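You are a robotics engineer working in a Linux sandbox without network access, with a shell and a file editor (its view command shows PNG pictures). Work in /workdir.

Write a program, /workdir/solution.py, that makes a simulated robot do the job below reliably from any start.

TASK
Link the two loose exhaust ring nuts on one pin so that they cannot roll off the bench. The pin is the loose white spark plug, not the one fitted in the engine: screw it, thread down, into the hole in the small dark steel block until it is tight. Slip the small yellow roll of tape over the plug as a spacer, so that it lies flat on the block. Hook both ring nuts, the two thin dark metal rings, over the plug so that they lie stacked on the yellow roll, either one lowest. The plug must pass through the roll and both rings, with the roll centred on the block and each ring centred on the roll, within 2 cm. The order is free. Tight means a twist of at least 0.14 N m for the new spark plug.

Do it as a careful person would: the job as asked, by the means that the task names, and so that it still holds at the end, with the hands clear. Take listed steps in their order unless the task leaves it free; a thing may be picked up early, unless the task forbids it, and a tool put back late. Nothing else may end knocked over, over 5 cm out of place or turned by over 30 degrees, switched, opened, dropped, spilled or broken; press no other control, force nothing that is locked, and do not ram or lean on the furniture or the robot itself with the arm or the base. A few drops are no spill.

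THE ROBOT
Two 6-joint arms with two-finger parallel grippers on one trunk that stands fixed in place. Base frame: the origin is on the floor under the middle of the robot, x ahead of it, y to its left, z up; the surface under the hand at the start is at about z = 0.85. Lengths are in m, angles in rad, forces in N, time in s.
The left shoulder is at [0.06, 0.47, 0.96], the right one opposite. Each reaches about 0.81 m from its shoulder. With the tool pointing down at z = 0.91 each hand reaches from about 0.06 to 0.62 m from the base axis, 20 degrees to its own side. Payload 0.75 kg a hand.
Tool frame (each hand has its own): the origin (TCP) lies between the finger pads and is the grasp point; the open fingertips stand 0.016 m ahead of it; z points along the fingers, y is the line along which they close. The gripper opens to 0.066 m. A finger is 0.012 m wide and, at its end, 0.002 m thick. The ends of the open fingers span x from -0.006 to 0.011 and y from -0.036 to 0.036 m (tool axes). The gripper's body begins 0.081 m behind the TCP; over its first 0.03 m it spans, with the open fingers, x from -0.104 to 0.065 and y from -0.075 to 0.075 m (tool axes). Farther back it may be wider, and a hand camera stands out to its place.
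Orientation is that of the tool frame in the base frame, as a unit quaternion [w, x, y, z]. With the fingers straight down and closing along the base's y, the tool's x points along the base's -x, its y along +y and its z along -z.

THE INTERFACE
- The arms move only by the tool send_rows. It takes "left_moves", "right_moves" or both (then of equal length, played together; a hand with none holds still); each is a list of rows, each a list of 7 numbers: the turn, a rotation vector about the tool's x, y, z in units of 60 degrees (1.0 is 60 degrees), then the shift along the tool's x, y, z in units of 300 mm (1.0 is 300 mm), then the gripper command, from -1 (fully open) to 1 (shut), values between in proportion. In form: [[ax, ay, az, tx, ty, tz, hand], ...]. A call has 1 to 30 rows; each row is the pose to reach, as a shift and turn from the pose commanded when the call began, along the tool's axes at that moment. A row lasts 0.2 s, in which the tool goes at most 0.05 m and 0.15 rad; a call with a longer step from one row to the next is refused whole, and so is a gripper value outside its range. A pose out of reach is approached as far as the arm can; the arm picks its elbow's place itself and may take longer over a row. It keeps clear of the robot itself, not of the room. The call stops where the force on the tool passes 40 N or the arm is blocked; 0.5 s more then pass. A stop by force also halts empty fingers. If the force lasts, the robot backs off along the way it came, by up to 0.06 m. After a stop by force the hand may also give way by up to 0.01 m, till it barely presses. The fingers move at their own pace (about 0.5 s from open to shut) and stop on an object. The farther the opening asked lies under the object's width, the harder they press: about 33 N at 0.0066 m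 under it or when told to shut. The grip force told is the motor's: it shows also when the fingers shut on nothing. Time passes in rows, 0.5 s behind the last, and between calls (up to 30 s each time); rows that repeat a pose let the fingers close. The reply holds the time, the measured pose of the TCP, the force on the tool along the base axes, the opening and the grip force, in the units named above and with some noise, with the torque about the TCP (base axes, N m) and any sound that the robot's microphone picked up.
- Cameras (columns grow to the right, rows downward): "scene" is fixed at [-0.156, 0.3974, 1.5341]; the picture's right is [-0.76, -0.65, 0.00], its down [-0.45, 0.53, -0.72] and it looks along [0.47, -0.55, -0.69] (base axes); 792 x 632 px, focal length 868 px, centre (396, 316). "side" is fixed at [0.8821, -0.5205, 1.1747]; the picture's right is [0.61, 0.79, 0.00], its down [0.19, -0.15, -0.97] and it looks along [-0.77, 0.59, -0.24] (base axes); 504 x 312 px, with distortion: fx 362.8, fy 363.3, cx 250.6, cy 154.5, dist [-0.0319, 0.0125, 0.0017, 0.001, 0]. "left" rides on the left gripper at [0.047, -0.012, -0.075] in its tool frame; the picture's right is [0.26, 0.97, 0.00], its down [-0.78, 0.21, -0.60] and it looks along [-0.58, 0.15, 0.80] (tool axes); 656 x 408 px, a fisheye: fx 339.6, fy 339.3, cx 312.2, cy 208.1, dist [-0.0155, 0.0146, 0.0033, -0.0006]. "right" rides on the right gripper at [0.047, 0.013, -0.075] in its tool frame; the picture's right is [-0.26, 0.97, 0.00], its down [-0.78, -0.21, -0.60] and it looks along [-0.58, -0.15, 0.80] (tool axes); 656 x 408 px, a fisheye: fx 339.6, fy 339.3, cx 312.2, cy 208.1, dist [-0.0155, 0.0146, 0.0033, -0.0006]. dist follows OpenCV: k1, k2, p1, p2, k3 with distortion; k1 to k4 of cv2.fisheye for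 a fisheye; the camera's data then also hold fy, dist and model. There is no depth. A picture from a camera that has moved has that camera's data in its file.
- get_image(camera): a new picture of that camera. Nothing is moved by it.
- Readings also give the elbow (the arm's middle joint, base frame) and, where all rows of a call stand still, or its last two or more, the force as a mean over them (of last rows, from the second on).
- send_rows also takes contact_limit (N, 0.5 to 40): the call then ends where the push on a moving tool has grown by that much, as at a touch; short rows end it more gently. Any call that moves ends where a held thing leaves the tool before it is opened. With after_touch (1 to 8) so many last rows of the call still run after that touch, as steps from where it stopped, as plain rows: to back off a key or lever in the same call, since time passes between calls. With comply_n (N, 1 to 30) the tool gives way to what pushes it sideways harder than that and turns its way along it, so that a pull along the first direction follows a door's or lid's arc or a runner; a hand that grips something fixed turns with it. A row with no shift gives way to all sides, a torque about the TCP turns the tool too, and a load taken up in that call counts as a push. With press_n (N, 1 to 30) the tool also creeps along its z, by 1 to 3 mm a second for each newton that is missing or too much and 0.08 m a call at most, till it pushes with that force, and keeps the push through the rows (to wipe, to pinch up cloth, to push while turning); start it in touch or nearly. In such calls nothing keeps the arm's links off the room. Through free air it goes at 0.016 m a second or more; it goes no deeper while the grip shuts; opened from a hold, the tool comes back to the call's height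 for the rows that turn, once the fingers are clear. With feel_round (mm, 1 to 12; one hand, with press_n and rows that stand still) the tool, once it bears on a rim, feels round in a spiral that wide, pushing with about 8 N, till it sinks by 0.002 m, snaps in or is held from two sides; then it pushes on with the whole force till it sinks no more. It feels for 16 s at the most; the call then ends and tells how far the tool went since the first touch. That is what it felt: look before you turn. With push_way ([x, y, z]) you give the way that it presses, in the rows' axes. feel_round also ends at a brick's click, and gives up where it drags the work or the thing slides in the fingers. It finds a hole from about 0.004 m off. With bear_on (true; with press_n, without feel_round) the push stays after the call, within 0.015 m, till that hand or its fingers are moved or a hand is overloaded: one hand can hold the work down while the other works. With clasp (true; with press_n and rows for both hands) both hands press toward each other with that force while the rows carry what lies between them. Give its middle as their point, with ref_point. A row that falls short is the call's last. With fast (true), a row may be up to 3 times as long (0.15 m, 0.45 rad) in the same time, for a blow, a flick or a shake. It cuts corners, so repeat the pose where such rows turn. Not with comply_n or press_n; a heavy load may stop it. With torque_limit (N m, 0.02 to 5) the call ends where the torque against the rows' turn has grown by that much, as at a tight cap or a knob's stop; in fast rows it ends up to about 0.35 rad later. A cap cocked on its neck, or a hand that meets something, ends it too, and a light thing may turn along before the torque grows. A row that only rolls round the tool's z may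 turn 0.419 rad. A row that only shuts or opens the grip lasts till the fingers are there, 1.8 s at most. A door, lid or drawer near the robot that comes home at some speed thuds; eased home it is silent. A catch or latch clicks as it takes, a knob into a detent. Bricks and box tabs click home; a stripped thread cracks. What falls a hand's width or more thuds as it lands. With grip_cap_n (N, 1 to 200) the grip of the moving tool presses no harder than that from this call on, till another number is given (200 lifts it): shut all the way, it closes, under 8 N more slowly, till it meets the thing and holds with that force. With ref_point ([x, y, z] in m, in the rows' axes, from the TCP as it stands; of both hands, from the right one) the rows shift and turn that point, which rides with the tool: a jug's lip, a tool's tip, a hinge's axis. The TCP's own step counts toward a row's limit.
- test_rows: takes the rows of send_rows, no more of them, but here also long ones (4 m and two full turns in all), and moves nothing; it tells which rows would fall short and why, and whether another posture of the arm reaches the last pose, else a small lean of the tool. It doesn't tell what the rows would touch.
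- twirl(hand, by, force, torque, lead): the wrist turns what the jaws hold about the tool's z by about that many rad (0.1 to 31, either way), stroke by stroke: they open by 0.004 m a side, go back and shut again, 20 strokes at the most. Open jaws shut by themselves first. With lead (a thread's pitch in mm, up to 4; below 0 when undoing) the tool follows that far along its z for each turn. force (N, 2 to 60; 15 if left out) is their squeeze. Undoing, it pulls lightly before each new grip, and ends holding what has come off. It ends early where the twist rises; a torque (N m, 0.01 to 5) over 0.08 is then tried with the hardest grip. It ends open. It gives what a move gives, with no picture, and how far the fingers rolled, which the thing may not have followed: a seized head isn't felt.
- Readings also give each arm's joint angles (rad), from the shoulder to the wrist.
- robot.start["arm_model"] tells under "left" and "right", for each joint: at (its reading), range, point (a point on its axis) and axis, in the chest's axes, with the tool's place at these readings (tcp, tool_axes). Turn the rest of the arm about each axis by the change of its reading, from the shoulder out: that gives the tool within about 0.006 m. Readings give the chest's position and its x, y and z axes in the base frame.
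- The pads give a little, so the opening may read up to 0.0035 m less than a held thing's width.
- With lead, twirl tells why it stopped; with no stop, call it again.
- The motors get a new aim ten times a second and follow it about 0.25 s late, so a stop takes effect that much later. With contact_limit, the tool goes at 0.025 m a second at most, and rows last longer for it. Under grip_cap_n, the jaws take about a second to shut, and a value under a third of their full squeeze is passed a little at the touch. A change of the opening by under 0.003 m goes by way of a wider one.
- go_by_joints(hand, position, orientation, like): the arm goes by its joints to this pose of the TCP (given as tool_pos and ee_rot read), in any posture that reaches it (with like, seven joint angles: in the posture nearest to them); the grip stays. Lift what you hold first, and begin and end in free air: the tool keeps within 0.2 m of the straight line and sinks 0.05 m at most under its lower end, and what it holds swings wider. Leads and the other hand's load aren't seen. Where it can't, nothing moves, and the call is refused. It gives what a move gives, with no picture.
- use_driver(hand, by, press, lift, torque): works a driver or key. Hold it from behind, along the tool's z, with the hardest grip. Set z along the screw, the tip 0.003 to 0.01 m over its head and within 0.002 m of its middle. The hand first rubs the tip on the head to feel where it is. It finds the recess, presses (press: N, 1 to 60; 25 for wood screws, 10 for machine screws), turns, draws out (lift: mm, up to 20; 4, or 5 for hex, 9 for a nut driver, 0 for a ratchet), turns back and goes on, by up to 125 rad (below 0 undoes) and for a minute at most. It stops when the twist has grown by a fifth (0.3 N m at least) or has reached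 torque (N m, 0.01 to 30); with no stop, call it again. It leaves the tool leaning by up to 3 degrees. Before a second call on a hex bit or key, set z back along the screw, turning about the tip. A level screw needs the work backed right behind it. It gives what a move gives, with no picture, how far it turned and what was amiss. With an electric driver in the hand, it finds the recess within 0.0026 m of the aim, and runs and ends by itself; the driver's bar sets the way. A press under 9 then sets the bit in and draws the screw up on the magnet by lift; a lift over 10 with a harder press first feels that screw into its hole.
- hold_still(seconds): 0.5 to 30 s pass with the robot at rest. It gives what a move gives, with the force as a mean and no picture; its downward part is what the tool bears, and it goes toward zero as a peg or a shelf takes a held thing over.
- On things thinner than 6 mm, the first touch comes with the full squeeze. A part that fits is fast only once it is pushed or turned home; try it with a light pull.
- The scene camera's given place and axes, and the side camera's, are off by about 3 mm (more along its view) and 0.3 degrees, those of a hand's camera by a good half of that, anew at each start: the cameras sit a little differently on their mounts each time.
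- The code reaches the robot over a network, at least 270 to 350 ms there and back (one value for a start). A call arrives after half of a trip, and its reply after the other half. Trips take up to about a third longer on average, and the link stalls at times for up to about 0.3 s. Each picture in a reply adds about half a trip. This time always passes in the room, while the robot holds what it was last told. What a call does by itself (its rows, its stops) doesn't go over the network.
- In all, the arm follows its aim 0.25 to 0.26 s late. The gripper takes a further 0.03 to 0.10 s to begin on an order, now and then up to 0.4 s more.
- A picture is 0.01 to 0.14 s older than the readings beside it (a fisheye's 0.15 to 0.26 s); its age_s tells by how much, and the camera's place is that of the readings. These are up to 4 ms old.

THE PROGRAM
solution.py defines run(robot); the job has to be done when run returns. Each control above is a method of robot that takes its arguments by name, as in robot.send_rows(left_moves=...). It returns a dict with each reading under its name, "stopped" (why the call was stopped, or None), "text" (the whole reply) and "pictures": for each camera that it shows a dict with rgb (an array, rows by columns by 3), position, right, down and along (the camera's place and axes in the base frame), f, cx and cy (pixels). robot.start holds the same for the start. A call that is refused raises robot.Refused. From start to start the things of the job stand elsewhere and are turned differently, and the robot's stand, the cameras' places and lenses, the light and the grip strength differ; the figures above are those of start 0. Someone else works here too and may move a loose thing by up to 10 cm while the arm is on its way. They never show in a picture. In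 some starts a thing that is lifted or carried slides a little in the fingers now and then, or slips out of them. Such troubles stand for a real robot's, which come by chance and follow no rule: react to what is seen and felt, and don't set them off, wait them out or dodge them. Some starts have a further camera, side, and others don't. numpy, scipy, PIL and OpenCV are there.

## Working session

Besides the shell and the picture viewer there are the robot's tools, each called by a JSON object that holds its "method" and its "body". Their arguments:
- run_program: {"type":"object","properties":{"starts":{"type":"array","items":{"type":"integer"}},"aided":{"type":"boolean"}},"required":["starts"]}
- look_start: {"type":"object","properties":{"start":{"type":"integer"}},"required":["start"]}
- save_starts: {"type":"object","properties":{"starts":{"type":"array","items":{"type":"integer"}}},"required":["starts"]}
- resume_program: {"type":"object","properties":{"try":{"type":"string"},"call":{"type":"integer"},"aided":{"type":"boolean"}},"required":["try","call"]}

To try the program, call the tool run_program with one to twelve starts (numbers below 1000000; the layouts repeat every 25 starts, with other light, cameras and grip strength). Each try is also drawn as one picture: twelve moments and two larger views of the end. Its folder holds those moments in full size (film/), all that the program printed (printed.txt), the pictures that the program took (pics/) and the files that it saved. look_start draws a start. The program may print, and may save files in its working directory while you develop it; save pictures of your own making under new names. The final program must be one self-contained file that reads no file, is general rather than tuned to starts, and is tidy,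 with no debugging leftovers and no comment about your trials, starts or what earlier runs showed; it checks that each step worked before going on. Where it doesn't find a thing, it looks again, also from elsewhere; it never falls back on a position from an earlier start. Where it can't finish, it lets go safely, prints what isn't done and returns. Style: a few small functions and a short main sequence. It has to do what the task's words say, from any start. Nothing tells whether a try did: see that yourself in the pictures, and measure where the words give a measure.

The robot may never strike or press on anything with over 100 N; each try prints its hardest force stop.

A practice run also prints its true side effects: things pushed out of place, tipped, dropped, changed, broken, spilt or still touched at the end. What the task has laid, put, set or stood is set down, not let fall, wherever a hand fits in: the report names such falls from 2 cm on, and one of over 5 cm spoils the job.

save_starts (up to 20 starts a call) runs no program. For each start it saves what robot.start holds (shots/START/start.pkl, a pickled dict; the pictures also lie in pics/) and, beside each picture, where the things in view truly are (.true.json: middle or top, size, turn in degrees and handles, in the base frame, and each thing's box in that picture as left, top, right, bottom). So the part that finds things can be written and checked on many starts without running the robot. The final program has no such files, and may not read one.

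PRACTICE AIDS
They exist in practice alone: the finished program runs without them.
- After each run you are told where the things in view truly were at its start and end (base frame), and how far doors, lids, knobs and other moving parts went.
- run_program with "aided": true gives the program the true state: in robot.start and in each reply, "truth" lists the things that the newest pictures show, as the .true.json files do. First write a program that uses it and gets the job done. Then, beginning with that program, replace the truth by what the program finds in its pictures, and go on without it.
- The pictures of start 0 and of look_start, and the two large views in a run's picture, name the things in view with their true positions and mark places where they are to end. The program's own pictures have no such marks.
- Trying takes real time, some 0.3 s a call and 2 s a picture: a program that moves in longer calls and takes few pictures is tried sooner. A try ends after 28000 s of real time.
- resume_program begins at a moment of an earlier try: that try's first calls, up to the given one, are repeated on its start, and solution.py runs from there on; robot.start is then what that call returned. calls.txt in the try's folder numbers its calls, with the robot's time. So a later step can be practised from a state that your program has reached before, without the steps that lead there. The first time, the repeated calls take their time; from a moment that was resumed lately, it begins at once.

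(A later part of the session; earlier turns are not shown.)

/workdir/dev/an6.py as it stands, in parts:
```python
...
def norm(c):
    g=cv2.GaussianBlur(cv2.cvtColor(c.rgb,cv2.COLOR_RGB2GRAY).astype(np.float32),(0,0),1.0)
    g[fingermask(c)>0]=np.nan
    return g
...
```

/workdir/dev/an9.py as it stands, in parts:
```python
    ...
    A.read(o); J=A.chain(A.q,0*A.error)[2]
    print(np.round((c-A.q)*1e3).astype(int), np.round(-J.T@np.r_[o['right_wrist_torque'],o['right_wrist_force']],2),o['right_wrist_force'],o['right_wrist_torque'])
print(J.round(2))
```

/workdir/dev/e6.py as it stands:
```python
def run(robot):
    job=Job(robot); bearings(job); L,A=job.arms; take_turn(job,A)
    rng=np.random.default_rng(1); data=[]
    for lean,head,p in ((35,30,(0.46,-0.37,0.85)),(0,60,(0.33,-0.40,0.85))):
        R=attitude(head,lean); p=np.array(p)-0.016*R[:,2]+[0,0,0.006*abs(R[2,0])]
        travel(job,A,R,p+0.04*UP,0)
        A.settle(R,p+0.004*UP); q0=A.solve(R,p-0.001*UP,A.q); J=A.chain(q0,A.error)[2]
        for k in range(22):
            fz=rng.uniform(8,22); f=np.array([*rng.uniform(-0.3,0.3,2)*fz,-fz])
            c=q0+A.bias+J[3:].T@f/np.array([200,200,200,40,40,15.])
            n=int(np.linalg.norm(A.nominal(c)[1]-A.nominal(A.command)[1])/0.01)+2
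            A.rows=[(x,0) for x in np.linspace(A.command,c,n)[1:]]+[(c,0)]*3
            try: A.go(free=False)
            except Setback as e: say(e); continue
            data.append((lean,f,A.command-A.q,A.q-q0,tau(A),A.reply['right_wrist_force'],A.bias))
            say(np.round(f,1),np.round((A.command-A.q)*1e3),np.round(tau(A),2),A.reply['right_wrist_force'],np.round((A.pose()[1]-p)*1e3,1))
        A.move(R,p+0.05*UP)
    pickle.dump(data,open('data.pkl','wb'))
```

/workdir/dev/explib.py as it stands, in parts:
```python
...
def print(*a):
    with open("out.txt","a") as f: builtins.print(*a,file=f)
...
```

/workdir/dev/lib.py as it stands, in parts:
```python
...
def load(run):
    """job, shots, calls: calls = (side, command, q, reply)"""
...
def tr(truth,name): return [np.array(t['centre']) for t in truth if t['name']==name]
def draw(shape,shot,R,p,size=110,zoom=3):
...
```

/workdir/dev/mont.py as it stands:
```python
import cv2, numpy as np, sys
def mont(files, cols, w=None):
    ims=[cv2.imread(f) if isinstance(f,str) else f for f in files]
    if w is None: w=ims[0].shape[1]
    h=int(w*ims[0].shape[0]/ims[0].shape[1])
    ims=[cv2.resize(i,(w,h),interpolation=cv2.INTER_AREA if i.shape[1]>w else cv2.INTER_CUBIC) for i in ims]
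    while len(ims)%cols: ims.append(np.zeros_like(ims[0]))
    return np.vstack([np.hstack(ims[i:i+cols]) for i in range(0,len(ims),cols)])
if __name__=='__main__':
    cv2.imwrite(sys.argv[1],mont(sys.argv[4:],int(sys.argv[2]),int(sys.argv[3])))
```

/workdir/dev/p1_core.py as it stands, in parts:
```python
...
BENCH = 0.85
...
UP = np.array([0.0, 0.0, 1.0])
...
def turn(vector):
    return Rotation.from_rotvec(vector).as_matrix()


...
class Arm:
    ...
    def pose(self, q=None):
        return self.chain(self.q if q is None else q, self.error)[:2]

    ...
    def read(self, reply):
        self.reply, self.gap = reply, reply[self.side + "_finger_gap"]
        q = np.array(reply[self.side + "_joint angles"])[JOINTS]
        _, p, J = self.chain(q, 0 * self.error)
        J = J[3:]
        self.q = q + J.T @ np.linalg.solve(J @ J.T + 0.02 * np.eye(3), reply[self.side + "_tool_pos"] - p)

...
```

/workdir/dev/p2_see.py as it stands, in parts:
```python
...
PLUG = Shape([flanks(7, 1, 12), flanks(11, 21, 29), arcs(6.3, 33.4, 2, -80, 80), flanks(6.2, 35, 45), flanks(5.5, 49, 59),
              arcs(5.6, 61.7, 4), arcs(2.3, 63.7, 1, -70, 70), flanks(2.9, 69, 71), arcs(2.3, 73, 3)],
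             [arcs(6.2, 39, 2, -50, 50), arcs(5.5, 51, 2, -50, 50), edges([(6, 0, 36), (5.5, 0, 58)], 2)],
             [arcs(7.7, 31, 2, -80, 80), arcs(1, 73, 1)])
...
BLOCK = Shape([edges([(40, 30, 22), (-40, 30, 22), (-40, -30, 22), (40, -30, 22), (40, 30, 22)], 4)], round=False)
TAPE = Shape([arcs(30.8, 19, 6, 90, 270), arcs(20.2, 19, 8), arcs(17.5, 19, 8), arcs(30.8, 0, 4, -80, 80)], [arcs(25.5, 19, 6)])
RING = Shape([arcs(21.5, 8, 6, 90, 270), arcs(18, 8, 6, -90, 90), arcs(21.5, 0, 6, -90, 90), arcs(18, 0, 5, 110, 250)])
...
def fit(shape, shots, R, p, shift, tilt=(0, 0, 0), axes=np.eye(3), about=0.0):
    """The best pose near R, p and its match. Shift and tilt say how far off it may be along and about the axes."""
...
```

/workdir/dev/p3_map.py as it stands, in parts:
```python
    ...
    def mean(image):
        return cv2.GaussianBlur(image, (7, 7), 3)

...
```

```bash
cd /workdir/runs; cat 018_start3/out.txt | cut -c1-200 | awk '/stroke t/{n++; if(n%4!=1 && n<29) next} {print}' | grep -v travel
```

```text
  grip plug right 10 39 cost 0.2
  confirm plug [0.  0.1 0. ] 0.49
  at grip t 12.6 miss [0.4 0.6 0.6] [ 0.  -0.  -0.1] gap 0.0401
  gripped t 14.0 miss [0.4 0.6 0.8] [-0.1 -0.  -0. ] gap 0.0199
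  place 51 cost 0.1
  hold [ 2.  -0.6  0.4] [ 0.2  2.7 -0. ] 0.54 0.0199
  hold [ 2.  -0.5  0.2] [ 0.1  2.5 -0. ] 0.54 0.0199
  confirm block [-0.2  0.1  0. ] 0.68
  pressed [ 1.44  0.81 -0.28] 0 [0.8, 3.0, 4.8]
  over hole [-0.03 -0.33  3.34]
      truth [('stand', [0.335, -0.14, 0.861], 48.0), ('plug', [0.333, -0.14, 0.913], -77.0)]
  pressed [ 0.64 -0.05 -3.01] 0 [1.7, 1.2, 7.4]
      truth [('stand', [0.334, -0.14, 0.861], 48.0), ('plug', [0.334, -0.14, 0.907], -71.0)]
  sweep right lean 0 91 119.99999999999999 cost 1.0
  block seen [-1.2 -0.7  0. ] yaw 49 0.50 plug [ 0.1  1.4 -1.3] 0.31
   stroke t 52.9 z 12.5 twist 0.08 tau -0.04 0.0214 0.0206 [-0.  -0.2 -0.3] [-0.6  0.6 -1.1] [-5.1, -4.2, 17.4]
      truth [('stand', [0.334, -0.14, 0.861], 48.0), ('plug', [0.334, -0.14, 0.907], 165.0)]
   stroke t 100.2 z 10.8 twist 0.08 tau -0.10 0.019 0.019 [-2.2 -1.8 -2.6] [-1.1  1.9 -0.7] [-5.3, -3.0, 12.6]
      truth [('stand', [0.334, -0.14, 0.861], 47.0), ('plug', [0.334, -0.14, 0.904], 151.0)]
   stroke t 146.8 z 9.2 twist 0.17 tau -0.09 0.019 0.019 [-1.   0.  -0.8] [ 0.6 -0.3 -0.7] [-4.1, -3.9, 17.9]
   stroke t 193.0 z 7.5 twist 0.07 tau -0.08 0.019 0.019 [ 0.4 -0.4 -0.3] [-0.3  0.8 -0.5] [-4.0, -4.8, 18.2]
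      truth [('stand', [0.334, -0.14, 0.861], 47.0), ('plug', [0.334, -0.14, 0.901], 150.0)]
   stroke t 239.7 z 5.8 twist 0.19 tau -0.10 0.019 0.019 [0.  0.2 0.4] [ 0.4 -0.4 -0.9] [4.1, 5.7, 20.1]
      truth [('stand', [0.333, -0.14, 0.861], 47.0), ('plug', [0.333, -0.14, 0.899], 150.0)]
   stroke t 286.5 z 4.2 twist 0.05 tau -0.02 0.019 0.019 [ 0.4  0.1 -0.8] [ 0.3 -0.1 -0.6] [5.6, 6.1, 18.0]
   stroke t 332.6 z 2.5 twist 0.19 tau -0.08 0.019 0.019 [-0.4  1.9  0.1] [ 1.8 -3.1 -0.5] [5.5, 4.5, 24.0]
      truth [('stand', [0.333, -0.14, 0.861], 46.0), ('plug', [0.333, -0.14, 0.896], 150.0)]
   stroke t 366.9 z 1.3 twist 0.22 tau -0.03 0.019 0.019 [ 0.2 -0.1  0.4] [ 0.4 -0.2 -0.4] [-6.4, -9.7, 10.8]
   stroke t 368.6 z 1.3 twist 0.25 tau -0.06 0.019 0.019 [ 0.2 -0.1  0.4] [ 0.5 -0.3 -0.6] [-6.4, -7.7, 13.7]
   stroke t 370.2 z 1.3 twist 0.22 tau -0.11 0.019 0.019 [ 0.2 -0.1  0.4] [ 0.4 -0.5 -0.6] [10.2, 8.8, 11.1]
   stroke t 379.5 z 0.8 twist 0.17 tau -0.03 0.019 0.019 [0.2 0.7 0.6] [ 0.7 -0.4 -0.2] [-0.8, 0.1, 13.6]
   stroke t 381.1 z 0.8 twist 0.16 tau -0.11 0.019 0.019 [0.2 0.7 0.6] [ 1.2 -1.1 -0.5] [9.8, 10.9, 20.3]
   stroke t 382.8 z 0.8 twist 0.10 tau -0.00 0.019 0.019 [0.2 0.7 0.6] [ 1.5 -1.4 -0.5] [10.0, 8.1, 9.5]
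   stroke t 384.5 z 0.8 twist 0.08 tau 0.02 0.019 0.019 [0.2 0.7 0.6] [ 1.  -2.3 -0.4] [8.4, 6.2, 6.6]
   stroke t 393.6 z 0.4 twist 0.26 tau -0.08 0.019 0.019 [-0.2 -0.3  0.6] [ 0.5 -0.3 -0.2] [2.7, 3.5, 18.8]
   stroke t 395.3 z 0.4 twist 0.25 tau -0.04 0.019 0.019 [-0.2 -0.3  0.6] [ 0.7 -0.4 -0.3] [-2.6, -4.3, 13.9]
   stroke t 397.0 z 0.4 twist 0.36 tau -0.28 0.019 0.019 [-0.2 -0.3  0.6] [ 0.8 -0.7 -0.6] [1.7, -1.2, 15.9]
      truth [('stand', [0.334, -0.141, 0.861], 46.0), ('plug', [0.334, -0.141, 0.894], -59.0)]
  block seen [ 1.  -1.1  0. ] yaw 48 0.30 plug [ 0.6  0.2 -4.6] 0.59
  grip tape right 20 44 cost 0.8
  confirm tape [-1.2  0.3  0. ] 0.53
  at grip t 413.3 miss [0.6 0.5 0.4] [ 0.1 -0.  -0.2] gap 0.066
  gripped t 415.2 miss [0.8 0.9 0.7] [ 0.3 -0.1 -0. ] gap 0.061
  place 61 cost 0.4
  hold [-0.2  0.5 -0.5] [-0.4 -1.5  0.2] 0.50 0.061
  hold [-0.2  0.5 -0.4] [-0.4 -1.2  0.2] 0.50 0.061
  block seen [-0.  -0.1  0. ] yaw 46 0.42 plug [0.1 0.7 0.1] 0.57
      truth [('stand', [0.334, -0.141, 0.861], 46.0), ('tape', [0.335, -0.142, 0.95], 118.0), ('nut', [0.279, -0.037, 0.854], -70.0), ('nut', [0.316, 0.04, 0.855], 142.0), ('plug', [0.334, -0.141, 0.8
      truth [('stand', [0.334, -0.141, 0.861], 46.0), ('tape', [0.336, -0.142, 0.882], 118.0), ('nut', [0.279, -0.037, 0.854], -70.0), ('nut', [0.316, 0.04, 0.855], 142.0), ('plug', [0.334, -0.141, 0.
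  stacked [1.1 0.3 1.2] [-0.03 -0.01  1.  ] 0.49
  grip first ring right 10 13 cost 0.7
  grip second ring right 38 34 cost 5.4
  grip first ring right 10 13 cost 0.7
  confirm first ring [-0.2  1.1  0. ] 0.52
  at grip t 453.1 miss [ 0.4 -0.2  1.3] [ 0.1 -0.1 -0.2] gap 0.055
  gripped t 455.1 miss [ 0.4 -0.2  1.3] [ 0.1 -0.1 -0.2] gap 0.0418
  place 61 cost 0.1
  hold [-0.3 -0.1  0.7] [ 2.6 -0.2 -0.5] 0.57 0.0418
  hold [-0.8 -0.3  2.1] [-0.7 -1.9  0.1] 0.57 0.0418
  block seen [-1.6  0.2  0. ] yaw 45 0.32 plug [ 0.8  0.3 -0.8] 0.55
      truth [('stand', [0.334, -0.141, 0.861], 46.0), ('tape', [0.336, -0.141, 0.881], 118.0), ('nut', [0.334, -0.141, 0.947], -23.0), ('nut', [0.316, 0.04, 0.855], 142.0), ('plug', [0.334, -0.141, 0.
      truth [('stand', [0.334, -0.141, 0.861], 46.0), ('tape', [0.336, -0.141, 0.881], 118.0), ('nut', [0.333, -0.142, 0.897], -23.0), ('nut', [0.316, 0.04, 0.855], 142.0), ('plug', [0.334, -0.141, 0.
  stacked [ 0.3 -0.1  0.7] [ 0.03 -0.03  1.  ] 0.52
  grip second ring right 45 24 cost 5.3
  confirm second ring [-0.3  0.1  0. ] 0.64
  at grip t 485.8 miss [0.1 0.6 0.2] [ 0.1 -0.2 -0.1] gap 0.0547
  gripped t 487.8 miss [0.2 1.1 0.3] [-0.3  0.1  0.2] gap 0.0422
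  place 51 cost 2.1
  hold [-0.4  1.   0.9] [-3.1  0.3  3.1] 0.43 0.0422
  hold [-0.6 -0.3  1.9] [ 0.5  1.4 -0.5] 0.40 0.0422
  block seen [-4.2 -5.4  0. ] yaw 47 0.26 plug [2.2 6.1 2.4] 0.47
      truth [('stand', [0.334, -0.141, 0.861], 46.0), ('tape', [0.336, -0.141, 0.881], 118.0), ('nut', [0.333, -0.142, 0.895], -23.0), ('nut', [0.327, -0.147, 0.944], 168.0), ('plug', [0.334, -0.141, 
      truth [('stand', [0.334, -0.141, 0.861], 46.0), ('tape', [0.336, -0.141, 0.881], 118.0), ('nut', [0.333, -0.142, 0.895], -23.0), ('nut', [0.328, -0.147, 0.905], 169.0), ('plug', [0.334, -0.141, 
  stacked [-0.8  0.5  0.4] [-0.04 -0.    1.  ] 0.49
real time 1062.598037481308
```

```bash
cd /workdir/runs; cat 018_start0/out.txt | cut -c1-200 | awk '/stroke t/{n++; if(n%8!=1 && n<62) next} {print}' | grep -v travel
```

```text
  grip plug right 20 49 cost 0.7
  confirm plug [0.6 1.1 0. ] 0.52
  at grip t 13.1 miss [0.3 0.  0.6] [-0.1 -0.1  0. ] gap 0.0401
  gripped t 14.5 miss [0.9 0.8 1.1] [ 0.2 -0.2  0.2] gap 0.0211
  place 41 cost 0.3
  hold [ 0.8  1.2 -1.2] [-0.8 -0.2  0.3] 0.53 0.0211
  hold [ 1.   1.2 -2.1] [-0.5 -1.6  0.2] 0.54 0.0211
  confirm block [ 0.7 -0.2  0. ] 0.69
  pressed [1.45 1.11 0.68] 0 [11.0, 15.5, 15.9]
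  over hole [1.16 2.1  4.36]
      truth [('stand', [0.428, -0.015, 0.861], 176.0), ('plug', [0.43, -0.011, 0.912], -77.0)]
  pressed [0.82 1.29 0.74] 0 [5.0, 9.5, 10.6]
      truth [('stand', [0.428, -0.015, 0.861], 176.0), ('plug', [0.43, -0.012, 0.909], -77.0)]
  pressed [-0.69 -2.16 -0.85] 0.003 [4.8, 6.5, -2.7]
      truth [('stand', [0.428, -0.015, 0.861], 177.0), ('plug', [0.428, -0.015, 0.907], -78.0)]
  sweep right lean 30 81 59.99999999999999 cost 5.2
  block seen [ 0.2 -0.1  0. ] yaw -4 0.50 plug [-0.4  1.3 -0. ] 0.34
   stroke t 60.2 z 12.5 twist 0.18 tau 0.13 0.0211 0.0211 [-0.3  0.4 -0.6] [ 1.7 -1.7 -0.5] [-4.1, -10.7, 13.5]
      truth [('stand', [0.427, -0.015, 0.861], 177.0), ('plug', [0.427, -0.015, 0.907], -140.0)]
      truth [('stand', [0.427, -0.015, 0.861], 177.0), ('plug', [0.427, -0.015, 0.905], -159.0)]
   stroke t 132.7 z 10.8 twist -0.10 tau 0.07 0.019 0.019 [-0.1  0.9 -0.5] [ 1.1 -1.2 -1.4] [-7.7, -16.2, 14.0]
      truth [('stand', [0.427, -0.015, 0.861], 176.0), ('plug', [0.427, -0.015, 0.904], -160.0)]
   stroke t 203.5 z 9.2 twist -0.07 tau 0.06 0.0187 0.0187 [-0.9 -0.1  1.3] [ 0.7 -0.1 -0.5] [-8.3, -15.0, 15.9]
      truth [('stand', [0.428, -0.015, 0.861], 176.0), ('plug', [0.428, -0.015, 0.903], -160.0)]
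   stroke t 275.4 z 7.5 twist 0.06 tau 0.16 0.019 0.019 [-0.3 -0.3 -0.2] [ 0.2  0.  -0.9] [-9.2, -15.8, 14.6]
      truth [('stand', [0.428, -0.015, 0.861], 176.0), ('plug', [0.428, -0.015, 0.902], -161.0)]
      truth [('stand', [0.428, -0.015, 0.861], 176.0), ('plug', [0.428, -0.015, 0.9], -160.0)]
   stroke t 348.6 z 5.8 twist 0.05 tau 0.07 0.019 0.0187 [1.3 1.4 1.1] [ 1.5 -1.1 -0.2] [-5.9, -14.1, 15.6]
      truth [('stand', [0.428, -0.015, 0.861], 176.0), ('plug', [0.428, -0.015, 0.899], -101.0)]
  block seen [1.4 0.5 0. ] yaw 177 0.53 plug [4.1 2.2 2.9] 0.52
  grip tape right 20 35 cost 1.2
  confirm tape [-0.2  1.5  0. ] 0.50
  at grip t 391.0 miss [0.3 0.7 0.6] [-0.   0.   0.3] gap 0.0658
  gripped t 392.9 miss [0.5 1.  1. ] [ 0.  -0.1  0.3] gap 0.0588
  place 81 cost 0.9
  hold [ 0.6  0.3 -1.4] [ 0.4 -1.5 -0.1] 0.55 0.0588
  hold [ 1.1  0.6 -2.1] [-0.1 -0.9  0. ] 0.56 0.0588
  block seen [-1.5 -0.2  0. ] yaw 176 0.46 plug [1.8 1.6 4. ] 0.55
      truth [('stand', [0.428, -0.015, 0.861], 176.0), ('tape', [0.428, -0.015, 0.95], -114.0), ('nut', [0.328, 0.097, 0.855], 167.0), ('nut', [0.316, 0.14, 0.855], 142.0), ('plug', [0.428, -0.015, 0.
      truth [('stand', [0.428, -0.015, 0.861], 176.0), ('tape', [0.428, -0.014, 0.883], -114.0), ('nut', [0.328, 0.097, 0.855], 167.0), ('nut', [0.316, 0.14, 0.855], 142.0), ('plug', [0.428, -0.015, 0
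  stacked [-0.1  0.1  1.1] [ 0. -0.  1.] 0.47
  grip first ring right 38 74 cost 6.8
  grip second ring right 45 77 cost 35.8
  grip first ring right 38 74 cost 6.8
  confirm first ring [-0.5  0.7  0. ] 0.59
  at grip t 430.8 miss [-0.4 -0.  -0.2] [ 0.1  0.4 -0.1] gap 0.055
  gripped t 432.7 miss [-0.1  0.1 -0.3] [-0.1  0.1  0. ] gap 0.042
  place 51 cost 1.2
  hold [ 0.5  1.6 -0.5] [-1.9  1.   1.5] 0.44 0.042
  hold [-1.6 -0.2  4.9] [-0.1  0.   0.1] 0.47 0.042
  block seen [-9.6  5.9  0. ] yaw 86 0.36 plug [ 1.6 -3.7  2.9] 0.37
      truth [('stand', [0.428, -0.015, 0.861], 176.0), ('tape', [0.428, -0.014, 0.881], -114.0), ('nut', [0.42, -0.009, 0.946], 144.0), ('nut', [0.316, 0.14, 0.855], 142.0), ('plug', [0.428, -0.015, 0
      truth [('stand', [0.428, -0.015, 0.861], 176.0), ('tape', [0.428, -0.014, 0.881], -114.0), ('nut', [0.42, -0.008, 0.898], 144.0), ('nut', [0.316, 0.14, 0.855], 142.0), ('plug', [0.428, -0.015, 0
  stacked [2.4 1.5 0.4] [-0.04  0.    1.  ] 0.47
  grip second ring right 38 47 cost 3.0
  confirm second ring [0.1 1.8 0. ] 0.64
  at grip t 469.7 miss [ 0.6 -0.1  0.1] [ 0.1  0.1 -0.5] gap 0.055
  gripped t 471.6 miss [ 0.6 -0.1 -0. ] [ 0.1  0.1 -0.4] gap 0.042
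  place 52 cost 1.2
  hold [ 0.1 -0.3  1.3] [ 0.5  1.5 -0.4] 0.41 0.042
  hold [ 0.1 -0.2  1.4] [ 0.5  1.4 -0.4] 0.41 0.042
  block seen [-0.9 -0.2  0. ] yaw 87 0.42 plug [-1.8 -0.7 -3.2] 0.15
      truth [('stand', [0.428, -0.015, 0.861], 176.0), ('tape', [0.426, -0.018, 0.881], -117.0), ('nut', [0.42, -0.008, 0.897], 144.0), ('nut', [0.417, -0.009, 0.946], 148.0), ('plug', [0.428, -0.015,
      truth [('stand', [0.427, -0.015, 0.861], 176.0), ('tape', [0.425, -0.018, 0.881], -117.0), ('nut', [0.419, -0.009, 0.898], 145.0), ('nut', [0.417, -0.01, 0.907], 149.0), ('plug', [0.427, -0.015,
  stacked [4.2 4.3 0.4] [-0.04  0.06  1.  ] 0.41
real time 1104.8657629489899
```

```bash
cd /workdir/dev && cat > an34.py <<'E'
exec(open('lib.py').read())
import matplotlib; matplotlib.use('Agg'); import matplotlib.pyplot as plt
fig,ax=plt.subplots(4,2,figsize=(16,11))
for c,run in enumerate(sys.argv[1:]):
    job,shots,calls=load(run); A=job.arms[1]
    ts=[float(l.split()[2]) for l in open(f'/workdir/runs/{run}/out.txt') if 'stroke t' in l]
    C=[x for x in calls if x[0]=='right' and x[4]['t'] in ts]
    F=[x for x in calls if x[0]=='right' and ts[0]<x[4]['t']<ts[-1] and x[4]['right_finger_gap']>0.03]
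    t=[x[4]['t'] for x in C]
    ax[0,c].plot(t,[(x[1]-x[2])[5]*1e3 for x in C],'.-'); ax[0,c].plot([x[4]['t'] for x in F],[(x[1]-x[2])[5]*1e3 for x in F],'r.'); ax[0,c].set_title(run+' lag6')
    ax[1,c].plot(t,[x[3][5] for x in C],'.-'); ax[1,c].plot([x[4]['t'] for x in F],[x[3][5] for x in F],'r.'); ax[1,c].set_title('tau6')
    ax[2,c].plot(t,[x[4]['right_wrist_torque'][2] for x in C],'.-'); ax[2,c].set_title('Mz')
    ax[3,c].plot(t,[x[4]['right_wrist_force'] for x in C],'.-'); ax[3,c].set_title('F')
    for a in ax[:,c]: a.grid()
plt.tight_layout(); plt.savefig('m1.png',dpi=80)
E
python3 an34.py 018_start3 018_start0; grep -n "" ../runs/018_start3/calls.txt | sed -n 60,66p | cut -c1-200
```

```text
60:60 131.1 s send_rows
61:61 135.4 s send_rows
62:62 136.8 s send_rows
63:63 141.1 s send_rows
64:64 142.6 s send_rows
65:65 146.8 s send_rows
66:66 148.3 s send_rowsTraceback (most recent call last):
  File "/workdir/dev/an34.py", line 2, in <module>
    import matplotlib; matplotlib.use('Agg'); import matplotlib.pyplot as plt
    ^^^^^^^^^^^^^^^^^
ModuleNotFoundError: No module named 'matplotlib'
```

View /workdir/dev/m1.png

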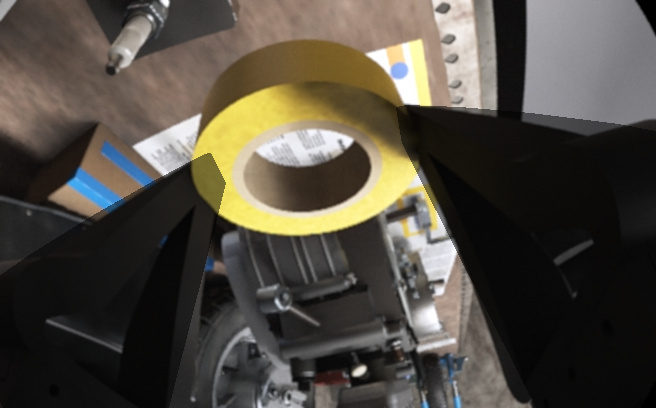

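```bash
cd /workdir/dev && cat > an34.py <<'E'
exec(open('lib.py').read())
np.set_printoptions(linewidth=250)
for c,run in enumerate(sys.argv[1:]):
    job,shots,calls=load(run); A=job.arms[1]
    ts=[float(l.split()[2]) for l in open(f'/workdir/runs/{run}/out.txt') if 'stroke t' in l]
    C=[x for x in calls if x[4]['t'] in ts]; side=C[0][0]
    F=[x for x in calls if x[0]==side and ts[0]<x[4]['t']<ts[-1] and x[4][side+'_finger_gap']>0.03]
    I=lambda v:' '.join('%d'%round(x) for x in v)
    print(run); print('lag6',I([(x[1]-x[2])[5]*1e3 for x in C])); print('tau6',I([x[3][5]*100 for x in C])); print('Mz',I([x[4][side+'_wrist_torque'][2]*100 for x in C]))
    print('open lag6',I([(x[1]-x[2])[5]*1e3 for x in F[::2]])); print('open tau6',I([x[3][5]*100 for x in F[::2]]))
    print('back lag6',I([(x[1]-x[2])[5]*1e3 for x in F[1::2]])); print('back tau6',I([x[3][5]*100 for x in F[1::2]]))
print(C[-1][4]['text'])
E
python3 an34.py 018_start3 018_start0; cat ../runs/014_start3/out.txt | cut -c1-150 | head -40
```

```text
018_start3
lag6 8 9 10 8 2 5 10 8 13 10 9 3 9 2 12 4 10 13 5 1 6 1 10 12 9 7 10 11 11 13 10 10 9 5 4 12 12 19
tau6 -4 -11 -12 -3 -10 -8 -11 -2 -9 -10 -9 -6 -8 -5 -7 -3 -10 -10 -3 -1 -2 -4 -10 -11 -8 -6 -5 -8 -3 -6 -11 -3 -11 0 2 -8 -4 -28
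Mz 4 11 12 3 9 8 11 1 9 10 9 6 8 5 7 3 10 10 3 1 2 4 10 11 8 6 5 8 2 5 11 3 11 0 -2 8 4 28
open lag6 -3 -6 -4 -6 -4 0 -2 -6 -4 -4 -4 -4 0 -1 3 -5 -2 0 7 -5 0 -4 -5 -3 -2 3 -7 -7 -6
open tau6 -1 5 4 1 -3 -1 -3 -2 3 4 0 -5 0 1 4 -1 -2 -1 2 -2 0 0 5 1 -2 1 3 4 1
back lag6 -5 -5 -5 -6 -1 -7 -5 -1 -5 -2 -2 2 -3 3 3 -5 -2 -1 -6 0 -9 -5 -2 -7 -1 -8 -7 -5 -8
back tau6 2 3 -1 7 4 3 -1 7 5 3 -1 -3 1 2 -2 -2 7 -2 1 5 4 4 5 3 5 6 10 2 8
018_start0
lag6 15 8 -7 2 3 11 5 13 -4 12 16 3 5 14 -1 16 -1 8 9 11 6 12 7 -1 5 7 -3 3 4 13 9 11 11 14 5 11
tau6 13 11 13 19 17 7 15 8 7 10 9 10 16 12 14 10 6 10 6 7 18 6 17 13 16 5 14 18 10 14 10 7 7 14 12 13
Mz 12 13 13 10 13 13 14 10 16 10 11 -3 7 12 17 14 21 13 12 12 11 12 9 18 9 15 10 11 15 7 14 11 14 7 14 10
open lag6 -2 -10 2 -5 -4 -4 4 -3 7 7 -1 6 5 -2 4 -4 5 -1 1 -2 0 -1 -4 2 -1 -3 -4 1 8 -8 -4 5 -1 4 6
open tau6 -4 5 5 -1 -6 3 -5 -1 4 -1 -2 -2 -5 0 9 -1 -6 -6 4 5 4 -2 -3 -3 -1 10 5 -1 -7 14 2 0 -2 8 -3
back lag6 -6 3 -7 -3 5 -7 5 -1 -1 5 -2 0 6 -6 4 -1 0 5 8 1 2 -1 7 -2 -2 -6 -4 2 -1 -1 1 4 6 9 -13
back tau6 -6 -5 -7 -6 -7 -7 -8 -7 0 -9 -9 -3 -6 -4 -2 -6 -5 -7 -7 -4 -6 -4 -9 -5 -3 -7 -5 -4 -9 -10 0 -7 -7 -2 -8
t: 375.7
left_tool_pos: [0.1557, 0.3689, 1.1591]
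left_ee_rot: [0.0, -0.018, 1.0, -0.006]
left_wrist_force: [-0.7, 0.4, -0.3]
left_wrist_torque: [-0.03, 0.0, 0.02]
left_finger_gap: 0.066
left_grasp_force: 0.0
left_joint angles: [0.801, -0.654, 0.0, 1.798, 0.009, 1.99, 0.841]
left_elbow: [-0.0341, 0.567, 1.2341]
right_tool_pos: [0.4211, -0.0111, 0.903]
right_ee_rot: [0.268, -0.207, 0.94, 0.031]
right_wrist_force: [-9.6, -17.5, 15.4]
right_wrist_torque: [0.4, 0.1, 0.1]
right_finger_gap: 0.019
right_grasp_force: 33.3
right_joint angles: [1.018, 0.595, 0.0, 1.319, -0.456, 0.841, 0.824]
right_elbow: [0.174, -0.2849, 1.1749]
right joints allow a turn about the tool's z of: [2.094, -3.84]
chest position: [-0.0001, -0.0001, 0.9601]
chest axes: [[1.0, 0.0, 0.0003], [0.0, 1.0, 0.0], [-0.0003, 0.0, 1.0]]
0 t 395.3 lag6 8 tau6 -0.033 0.019 [ 0.3247 -0.1315  0.8936] [0.5, 0.5, 0.3]  [('spa', [0.327, -0.135, 0.861], 43.0), ('new', [0.327, -0.135, 0.897], 
1 t 400.8 lag6 6 tau6 0.010 0.019 [ 0.3267 -0.1317  0.8943] [-1.2, -2.7, 4.1]  [('spa', [0.328, -0.134, 0.861], 44.0), ('new', [0.328, -0.134, 0.896],
2 t 406.2 lag6 6 tau6 0.011 0.019 [ 0.3263 -0.1316  0.8942] [5.4, 3.7, 11.1]  [('spa', [0.328, -0.134, 0.861], 44.0), ('new', [0.328, -0.134, 0.896], 
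3 t 412.0 lag6 6 tau6 -0.009 0.019 [ 0.3259 -0.1317  0.8939] [4.3, 5.7, 12.0]  [('spa', [0.328, -0.134, 0.861], 44.0), ('new', [0.328, -0.134, 0.895],
4 t 417.6 lag6 8 tau6 -0.010 0.019 [ 0.3278 -0.132   0.8948] [1.0, 1.7, 14.8]  [('spa', [0.329, -0.134, 0.861], 44.0), ('new', [0.329, -0.134, 0.895],
75 t 422.8 lag6 10 tau6 -0.037 0.019 [ 0.3264 -0.1316  0.8941] [8.7, 7.7, 18.9]  [('spa', [0.328, -0.134, 0.861], 44.0), ('new', [0.328, -0.134, 0.895
('p', 22) t 424.6 lag6 4 tau6 -0.090 0.019 [ 0.3265 -0.1315  0.894 ] [-3.0, -3.8, 18.4]  [('spa', [0.328, -0.134, 0.861], 44.0), ('new', [0.328, -0.13
('p', 22) t 426.4 lag6 -2 tau6 -0.050 0.019 [ 0.3265 -0.1315  0.894 ] [-0.7, -3.4, 17.8]  [('spa', [0.328, -0.134, 0.861], 44.0), ('new', [0.328, -0.1
('p', 22) t 428.2 lag6 3 tau6 -0.090 0.019 [ 0.3266 -0.1315  0.8941] [1.9, 1.4, 21.2]  [('spa', [0.328, -0.134, 0.861], 44.0), ('new', [0.328, -0.134,
('p', 22) t 430.0 lag6 3 tau6 -0.060 0.019 [ 0.3265 -0.1315  0.8941] [2.1, 1.9, 13.8]  [('spa', [0.328, -0.134, 0.861], 44.0), ('new', [0.328, -0.134,
('p', 22) t 431.9 lag6 4 tau6 -0.051 0.019 [ 0.3264 -0.1315  0.894 ] [0.3, -0.9, 13.5]  [('spa', [0.328, -0.134, 0.861], 44.0), ('new', [0.328, -0.134
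('p', 22) t 433.7 lag6 7 tau6 -0.111 0.019 [ 0.3265 -0.1315  0.894 ] [-3.2, -5.4, 14.1]  [('spa', [0.328, -0.134, 0.861], 44.0), ('new', [0.328, -0.13
('p', 22) t 435.5 lag6 13 tau6 -0.189 0.019 [ 0.3265 -0.1315  0.894 ] [7.9, 7.0, 18.6]  [('spa', [0.328, -0.134, 0.861], 44.0), ('new', [0.328, -0.134
('p', 22) t 437.3 lag6 11 tau6 -0.259 0.019 [ 0.3265 -0.1316  0.894 ] [6.9, 6.8, 18.0]  [('spa', [0.328, -0.134, 0.861], 44.0), ('new', [0.328, -0.134
('p', 22) t 439.2 lag6 11 tau6 -0.211 0.019 [ 0.3263 -0.1317  0.894 ] [-3.7, -6.4, 10.6]  [('spa', [0.328, -0.134, 0.861], 43.0), ('new', [0.328, -0.1
('p', 22) t 441.0 lag6 17 tau6 -0.210 0.019 [ 0.3263 -0.1317  0.8939] [8.0, 7.5, 18.0]  [('spa', [0.328, -0.134, 0.861], 43.0), ('new', [0.328, -0.134
('p', 22) t 442.8 lag6 20 tau6 -0.400 0.019 [ 0.3261 -0.1318  0.8938] [7.4, 7.2, 19.2]  [('spa', [0.328, -0.135, 0.861], 41.0), ('new', [0.328, -0.135
('p', 22) t 444.6 lag6 20 tau6 -0.400 0.0192 [ 0.3259 -0.1316  0.8935] [0.0, -2.6, 16.8]  [('spa', [0.328, -0.135, 0.861], 37.0), ('new', [0.328, -0.1
('p', 22) t 446.4 lag6 18 tau6 -0.320 0.0192 [ 0.3259 -0.1316  0.8933] [0.8, 1.1, 16.1]  [('spa', [0.328, -0.135, 0.861], 33.0), ('new', [0.328, -0.13
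('p', 22) t 448.2 lag6 29 tau6 -0.399 0.0192 [ 0.3257 -0.1314  0.8933] [3.8, 6.5, 17.0]  [('spa', [0.328, -0.134, 0.861], 29.0), ('new', [0.328, -0.13
('p', 22) t 450.0 lag6 24 tau6 -0.382 0.0192 [ 0.3254 -0.1319  0.8932] [-0.8, -0.2, 12.2]  [('spa', [0.327, -0.135, 0.861], 24.0), ('new', [0.327, -0.
('p', 22) t 451.9 lag6 23 tau6 -0.341 0.0192 [ 0.3254 -0.1319  0.8931] [2.0, 2.4, 15.9]  [('spa', [0.327, -0.135, 0.861], 19.0), ('new', [0.327, -0.13
('p', 34) t 453.7 lag6 28 tau6 -0.421 0.0194 [ 0.3254 -0.1322  0.8924] [0.2, -0.6, 23.7]  [('spa', [0.327, -0.135, 0.861], 16.0), ('new', [0.327, -0.1
('p', 34) t 455.5 lag6 29 tau6 -0.371 0.0199 [ 0.3249 -0.1325  0.8918] [1.9, 2.2, 24.5]  [('spa', [0.327, -0.135, 0.861], 14.0), ('new', [0.327, -0.13
('p', 34) t 457.3 lag6 29 tau6 -0.498 0.0202 [ 0.3247 -0.1326  0.8914] [7.1, 10.4, 23.2]  [('spa', [0.327, -0.136, 0.861], 11.0), ('new', [0.327, -0.1
('p', 34) t 459.1 lag6 36 tau6 -0.497 0.0204 [ 0.3243 -0.1327  0.8909] [4.4, 6.5, 22.5]  [('spa', [0.327, -0.136, 0.861], 9.0), ('new', [0.327, -0.136
_force: [4.4, 6.5, 22.5]
right_wrist_torque: [-0.36, 0.1, 0.5]
right_finger_gap: 0.0204
right_grasp_force: 26.8
right_joint angles: [0.895, 0.349, 0.0, 1.67, 0.007, 1.129, 2.361]
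right_elbow: [0.159, -0.3461, 1.222]
right joints allow a turn about the tool's z of: [0.524, -5.411]
chest position: [-0.0001, 0.0001, 0.9601]
chest axes: [[1.0, 0.0, 0.0002], [0.0, 1.0, -0.0001], [-0.0002, 0.0001, 1.0]]
Traceback (most recent call last):
  File "solution.py", line 335, in run
    try: _run(r)
         ~~~~^^^
  File "solution.py", line 318, in run
```

```bash
cd /workdir/dev && cat > an35.py <<'E'
exec(open('lib.py').read())
ims=[]; m0=match
def match(parts,shots,R,p,reach):
    return np.mean([m0(s,shots,R,p+h*R[...,2],reach) for s,h in parts],0)
for run in ('018_start3','018_start0'):
    job,shots,calls=load(run)
    off=job.block.p-(tr(job.log[0][2]['truth'],'spark plug stand')[0]-[0,0,0.011]); off[2]=0
    for s in shots:
        B=[t for t in s.truth if t['name']=='spark plug stand']; P=tr(s.truth,'new spark plug')
        if not(B and P) or P[0][2]>0.9085 or np.linalg.norm(P[0][:2]-B[0]['centre'][:2])>0.01: continue
        b=np.array(B[0]['centre'])-[0,0,0.011]+off; Rb=turn(np.radians(B[0]['yaw'])*UP)
        T=[t for t in tr(s.truth,'insulating tape')+tr(s.truth,'exhaust ring nut') if np.linalg.norm(t[:2]-b[:2])<0.02]
        if any(t[2]>0.92 for t in T) or (s.gap<0.066 and abs(s.gap-0.019)<0.003) or np.linalg.norm(s.p-b)>0.26: continue
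        Rt,pt=s.arm.pose(s.q)
        if np.linalg.norm(pt-b)<0.065: continue
        pl=[(PLUG,P[0][2]-0.0365-BENCH)]; st=[(TAPE,0.022),(RING,0.041),(RING,0.049)][:len(T)]
        out=[]
        for name,parts in (('P',pl),('PS',pl+st),('PB',pl+[(BLOCK,0)]),('PBS',pl+st+[(BLOCK,0)])):
            R,p,sc=fit(parts,[s],Rb,b+[0.002,-0.002,0],(0.003,0.003,0),(0,0,0.03))
            false=max(fit(parts,[s],Rb,b+[0.025*np.cos(a),0.025*np.sin(a),0],(0.003,0.003,0),(0,0,0.03))[2] for a in range(6))
            out.append('%s %s %.2f/%.2f'%(name,np.round((p-b)[:2]*1e3,1),sc,false))
        print(run[-6:],s.call,len(T),np.round(Rt.T@(b+0.055*UP-pt),2),' | '.join(out))
        ims.append(draw(PLUG,s,np.eye(3),b+pl[0][1]*UP,260,1.5))
cv2.imwrite('m1.png',mont(ims[:20],5,300))
E
python3 an35.py
```

```text
start3 26 0 [0.   0.   0.07] P [ 0.6 -4.9] 0.27/0.35 | PS [ 0.6 -4.9] 0.27/0.35 | PB [0.1 0.2] 0.39/0.39 | PBS [0.1 0.2] 0.39/0.39
start3 165 0 [-0.    0.    0.06] P [0.5 0.2] 0.57/0.16 | PS [0.5 0.2] 0.57/0.16 | PB [0.3 0.3] 0.44/0.13 | PBS [0.3 0.3] 0.44/0.13
start3 175 0 [ 0.02 -0.1   0.09] P [ 1.5 -0.1] 0.57/0.57 | PS [ 1.5 -0.1] 0.57/0.57 | PB [ 0.9 -0.2] 0.48/0.30 | PBS [ 0.9 -0.2] 0.48/0.30
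start3 188 1 [-0.01  0.    0.06] P [0.5 0.7] 0.41/0.41 | PS [1.5 0.4] 0.35/0.22 | PB [0.3 0.6] 0.29/0.25 | PBS [1.4 0. ] 0.28/0.19
start3 190 1 [-0.04 -0.11  0.04] P [-2.3  0.1] 0.02/0.16 | PS [ 2.9 -0.3] 0.09/0.12 | PB [ 1.1 -0.7] 0.18/0.15 | PBS [ 1.4 -0.9] 0.17/0.13
start3 201 1 [ 0.02 -0.1   0.09] P [-0.3 -0.1] 0.55/0.38 | PS [1.8 0.3] 0.55/0.23 | PB [-0.2 -0.4] 0.43/0.25 | PBS [1.7 0.3] 0.44/0.20
start3 213 2 [-0.    0.    0.07] P [-6.1  1.6] 0.48/0.41 | PS [ 0.4 -0.1] 0.35/0.23 | PB [-6.   1.6] 0.32/0.27 | PBS [0.4 0. ] 0.31/0.31
start3 215 2 [ 0.01 -0.17  0.01] P [ 5.8 12. ] 0.12/0.15 | PS [ 0.3 -1.5] 0.19/0.23 | PB [ 2.  -2.1] 0.21/0.16 | PBS [-1.3 -0.2] 0.23/0.23
start3 222 2 [ 0.03 -0.1   0.1 ] P [1.9 1. ] 0.47/0.39 | PS [ 2.  -0.7] 0.34/0.25 | PB [1.5 0.7] 0.33/0.26 | PBS [ 1.4 -0.6] 0.31/0.22
start3 227 3 [-0.   -0.    0.02] P [-4.3 -3.9] 0.29/0.35 | PS [-3.6 -7.4] 0.17/0.17 | PB [-3.2 -4.2] 0.19/0.25 | PBS [-3.7 -5.1] 0.15/0.18
start3 230 3 [-0.    0.    0.09] P [-0.7  0.6] 0.33/0.46 | PS [-4.9 -4.6] 0.26/0.26 | PB [1.8 2.4] 0.28/0.28 | PBS [-4.9 -4.6] 0.24/0.22
start0 30 0 [-0.   -0.    0.08] P [14.4  6.3] 0.43/0.43 | PS [14.4  6.3] 0.43/0.43 | PB [-0.  -0.2] 0.40/0.31 | PBS [-0.  -0.2] 0.40/0.31
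start0 187 0 [-0.01  0.    0.06] P [1.8 0.5] 0.53/0.39 | PS [1.8 0.5] 0.53/0.39 | PB [1.7 0.5] 0.53/0.36 | PBS [1.7 0.5] 0.53/0.36
start0 197 0 [ 0.02 -0.1   0.1 ] P [0.9 1. ] 0.55/0.39 | PS [0.9 1. ] 0.55/0.39 | PB [0.1 0.3] 0.49/0.34 | PBS [0.1 0.3] 0.49/0.34
start0 215 1 [-0.01  0.    0.05] P [-0.1  1.7] 0.45/0.39 | PS [-0.   1.1] 0.43/0.21 | PB [-0.4  1.3] 0.39/0.31 | PBS [-0.2  0.9] 0.40/0.40
start0 217 1 [ 0.05 -0.12  0.01] P [-0.8  9.3] 0.14/0.33 | PS [ 1.2 -0.3] 0.24/0.22 | PB [ 1.3 -0.6] 0.17/0.27 | PBS [ 1.2 -0.3] 0.24/0.20
start0 224 1 [ 0.02 -0.1   0.09] P [0.9 0.1] 0.51/0.43 | PS [0.8 0.3] 0.52/0.26 | PB [-0.  -0.1] 0.42/0.26 | PBS [0.1 0.2] 0.45/0.22
start0 242 2 [-0.01 -0.01  0.07] P [0.4 6. ] 0.39/0.43 | PS [0.  2.2] 0.25/0.25 | PB [-0.5  5.4] 0.31/0.31 | PBS [-1.7 -1.1] 0.24/0.25
start0 244 2 [ 0.01 -0.19  0.03] P [-3.7  0.9] 0.25/0.21 | PS [-11.2   3.2] 0.20/0.21 | PB [-3.5  2.2] 0.25/0.31 | PBS [-11.2   3.9] 0.22/0.22
start0 251 2 [ 0.02 -0.11  0.09] P [-1.4  0.5] 0.51/0.46 | PS [ 0.3 -0.9] 0.35/0.35 | PB [0.2 0.7] 0.39/0.31 | PBS [ 0.3 -0.9] 0.33/0.33
start0 265 3 [ 0.   -0.01  0.02] P [ 8.8 11.3] 0.39/0.41 | PS [-1.  -1.1] 0.16/0.25 | PB [8.4 6.5] 0.26/0.31 | PBS [-0.9 -1.1] 0.16/0.23
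start0 268 3 [-0.01 -0.02  0.08] P [1.8 6.1] 0.36/0.42 | PS [2.8 1.8] 0.20/0.26 | PB [2.3 0.8] 0.30/0.29 | PBS [2.7 1.7] 0.21/0.25
```

View /workdir/dev/m1.png

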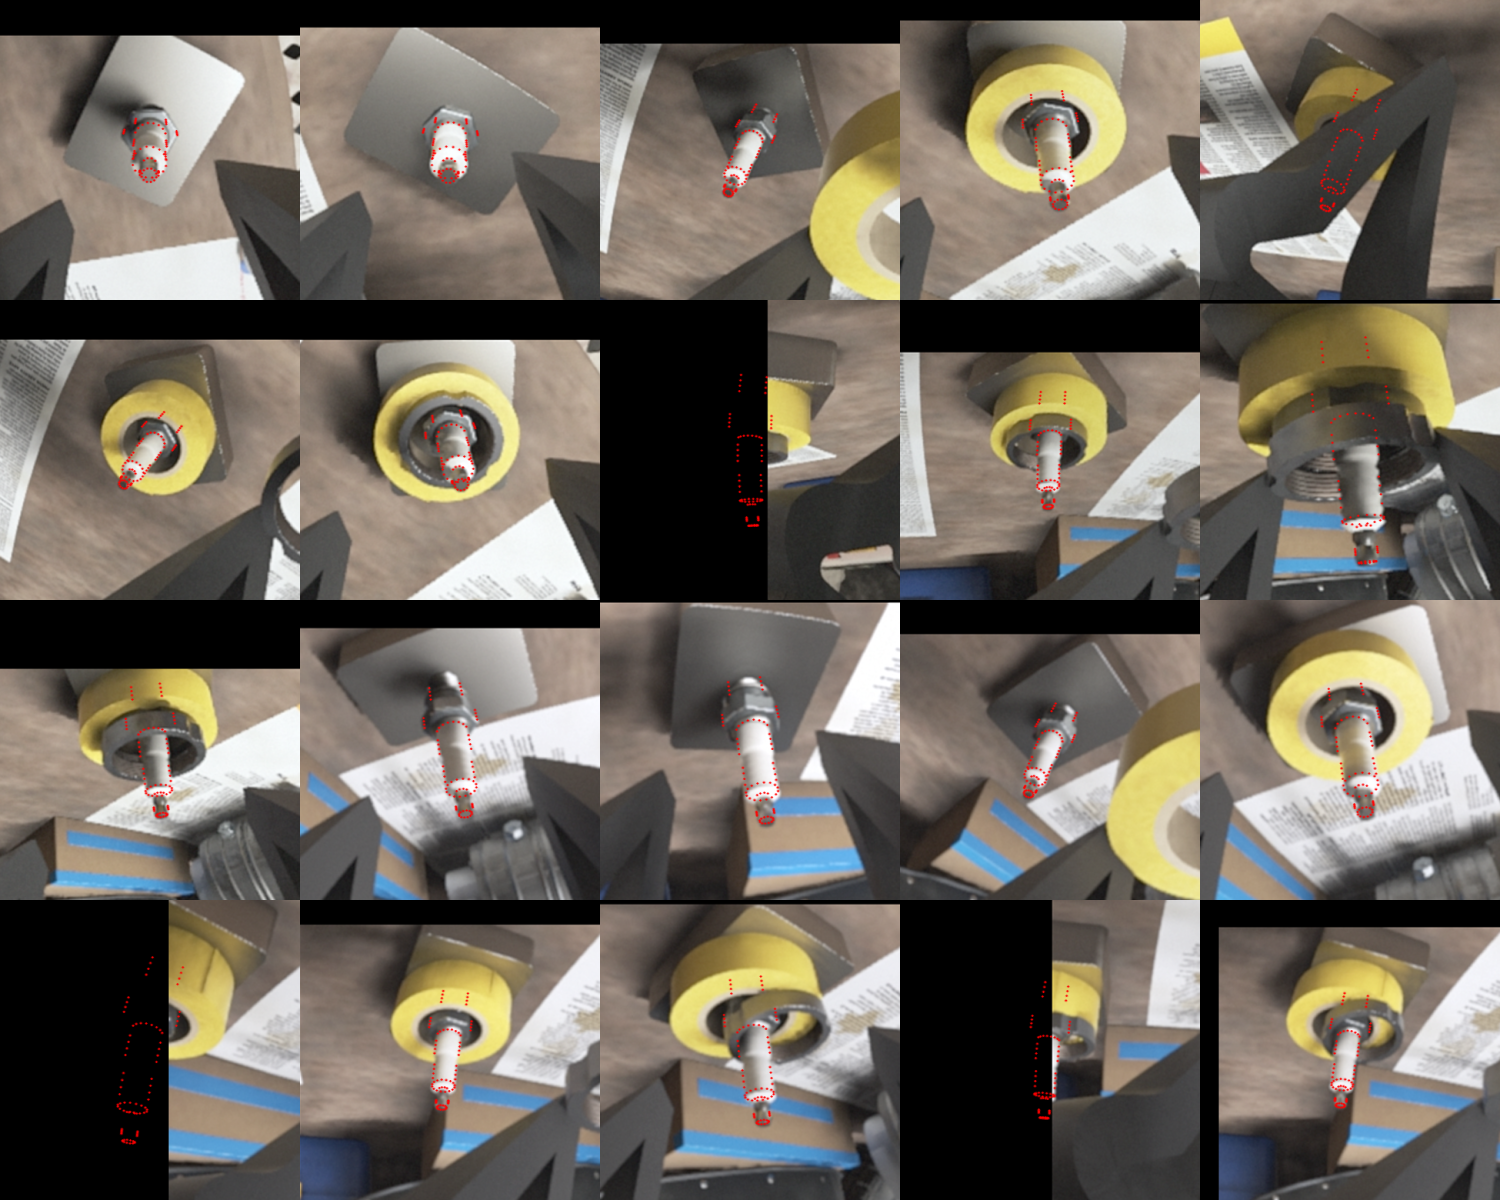

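```bash
cd /workdir/runs; cat 016_start6/calls.txt | tail -8; cat 016_start6/out.txt | cut -c1-200; ls 016_start6/film; python3 - <<'E'
import pickle
L=pickle.load(open('/workdir/runs/016_start6/log.pkl','rb'))
print(L[-1][2]['text'][:700]); print([t for t in L[0][2]['truth'] if t['name']=='new spark plug'])
E
```

```text
2 7.1 s send_rows
3 7.4 s get_image
4 9.3 s send_rows
5 10.5 s send_rows
6 12.1 s send_rows
7 13.3 s send_rows
8 14.7 s send_rows
9 16.9 s send_rows
  grip plug right 0 44 cost 0.1
  travel left bow 0 risk 0.5
  travel right bow 0 risk 0.5
  confirm plug [0.6 0.1 0. ] 0.53
  at grip t 13.3 miss [0.6 0.1 0.6] [-0.  -0.4 -0.1] gap 0.04
  gripped t 14.7 miss [-0.1  0.4  1. ] [-0.1 -0.2 -0.1] gap 0.0189
Traceback (most recent call last):
  File "solution.py", line 901, in run
    try: _run(r)
         ~~~~^^^
  File "solution.py", line 857, in run
    insert_plug(job)
    ~~~~~~~~~~~^^^^^
  File "solution.py", line 762, in insert_plug
    arm, lean = pick_up(job, job.plug)
                ~~~~~~~^^^^^^^^^^^^^^^
  File "solution.py", line 711, in pick_up
    arm.move(R, look)
    ~~~~~~~~^^^^^^^^^
  File "solution.py", line 164, in move
    self.go()
    ~~~~~~~^^
  File "solution.py", line 147, in go
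    raise Setback(self.reply["stopped"])
<run_path>.Setback: stopped in row 5 (right hand): the held thing left the tool; the commanded pose is now the measured one

real time 25.008251428604126
00_0s.png
01_0s.png
02_7s.png
03_7s.png
04_7s.png
05_7s.png
06_12s.png
07_12s.png
08_12s.png
09_12s.png
10_17s.png
11_17s.png
t: 16.9
left_tool_pos: [0.1647, 0.3633, 1.1601]
left_ee_rot: [0.021, 0.002, 1.0, 0.0]
left_wrist_force: [1.2, -0.1, 2.5]
left_wrist_torque: [0.22, 0.27, 0.0]
left_finger_gap: 0.066
left_grasp_force: 0.0
left_joint angles: [0.836, -0.635, 0.0, 1.784, -0.033, 1.965, 0.819]
left_elbow: [-0.027, 0.5669, 1.2372]
right_tool_pos: [0.3848, -0.1446, 0.957]
right_ee_rot: [-0.01, -0.355, 0.934, 0.038]
right_wrist_force: [-4.5, -3.2, -3.1]
right_wrist_torque: [0.21, -0.31, -0.05]
right_finger_gap: 0.0
right_grasp_force: 25.8
right_joint angles: [0.752, 0.37, 0.0, 1.41, 0.079, 1.353, 0.007]
right_elbow: [0.1799, -0.358, 1.2181]
right joints allow a turn about the tool's z of: [2.967, -2.967]
chest positi
[{'name': 'new spark plug', 'centre': [0.39, -0.15, 0.887], 'size': [0.023, 0.02, 0.074], 'yaw': -90.0, 'tilt': 0, 'foot_top_z': [0.85, 0.924]}]
```

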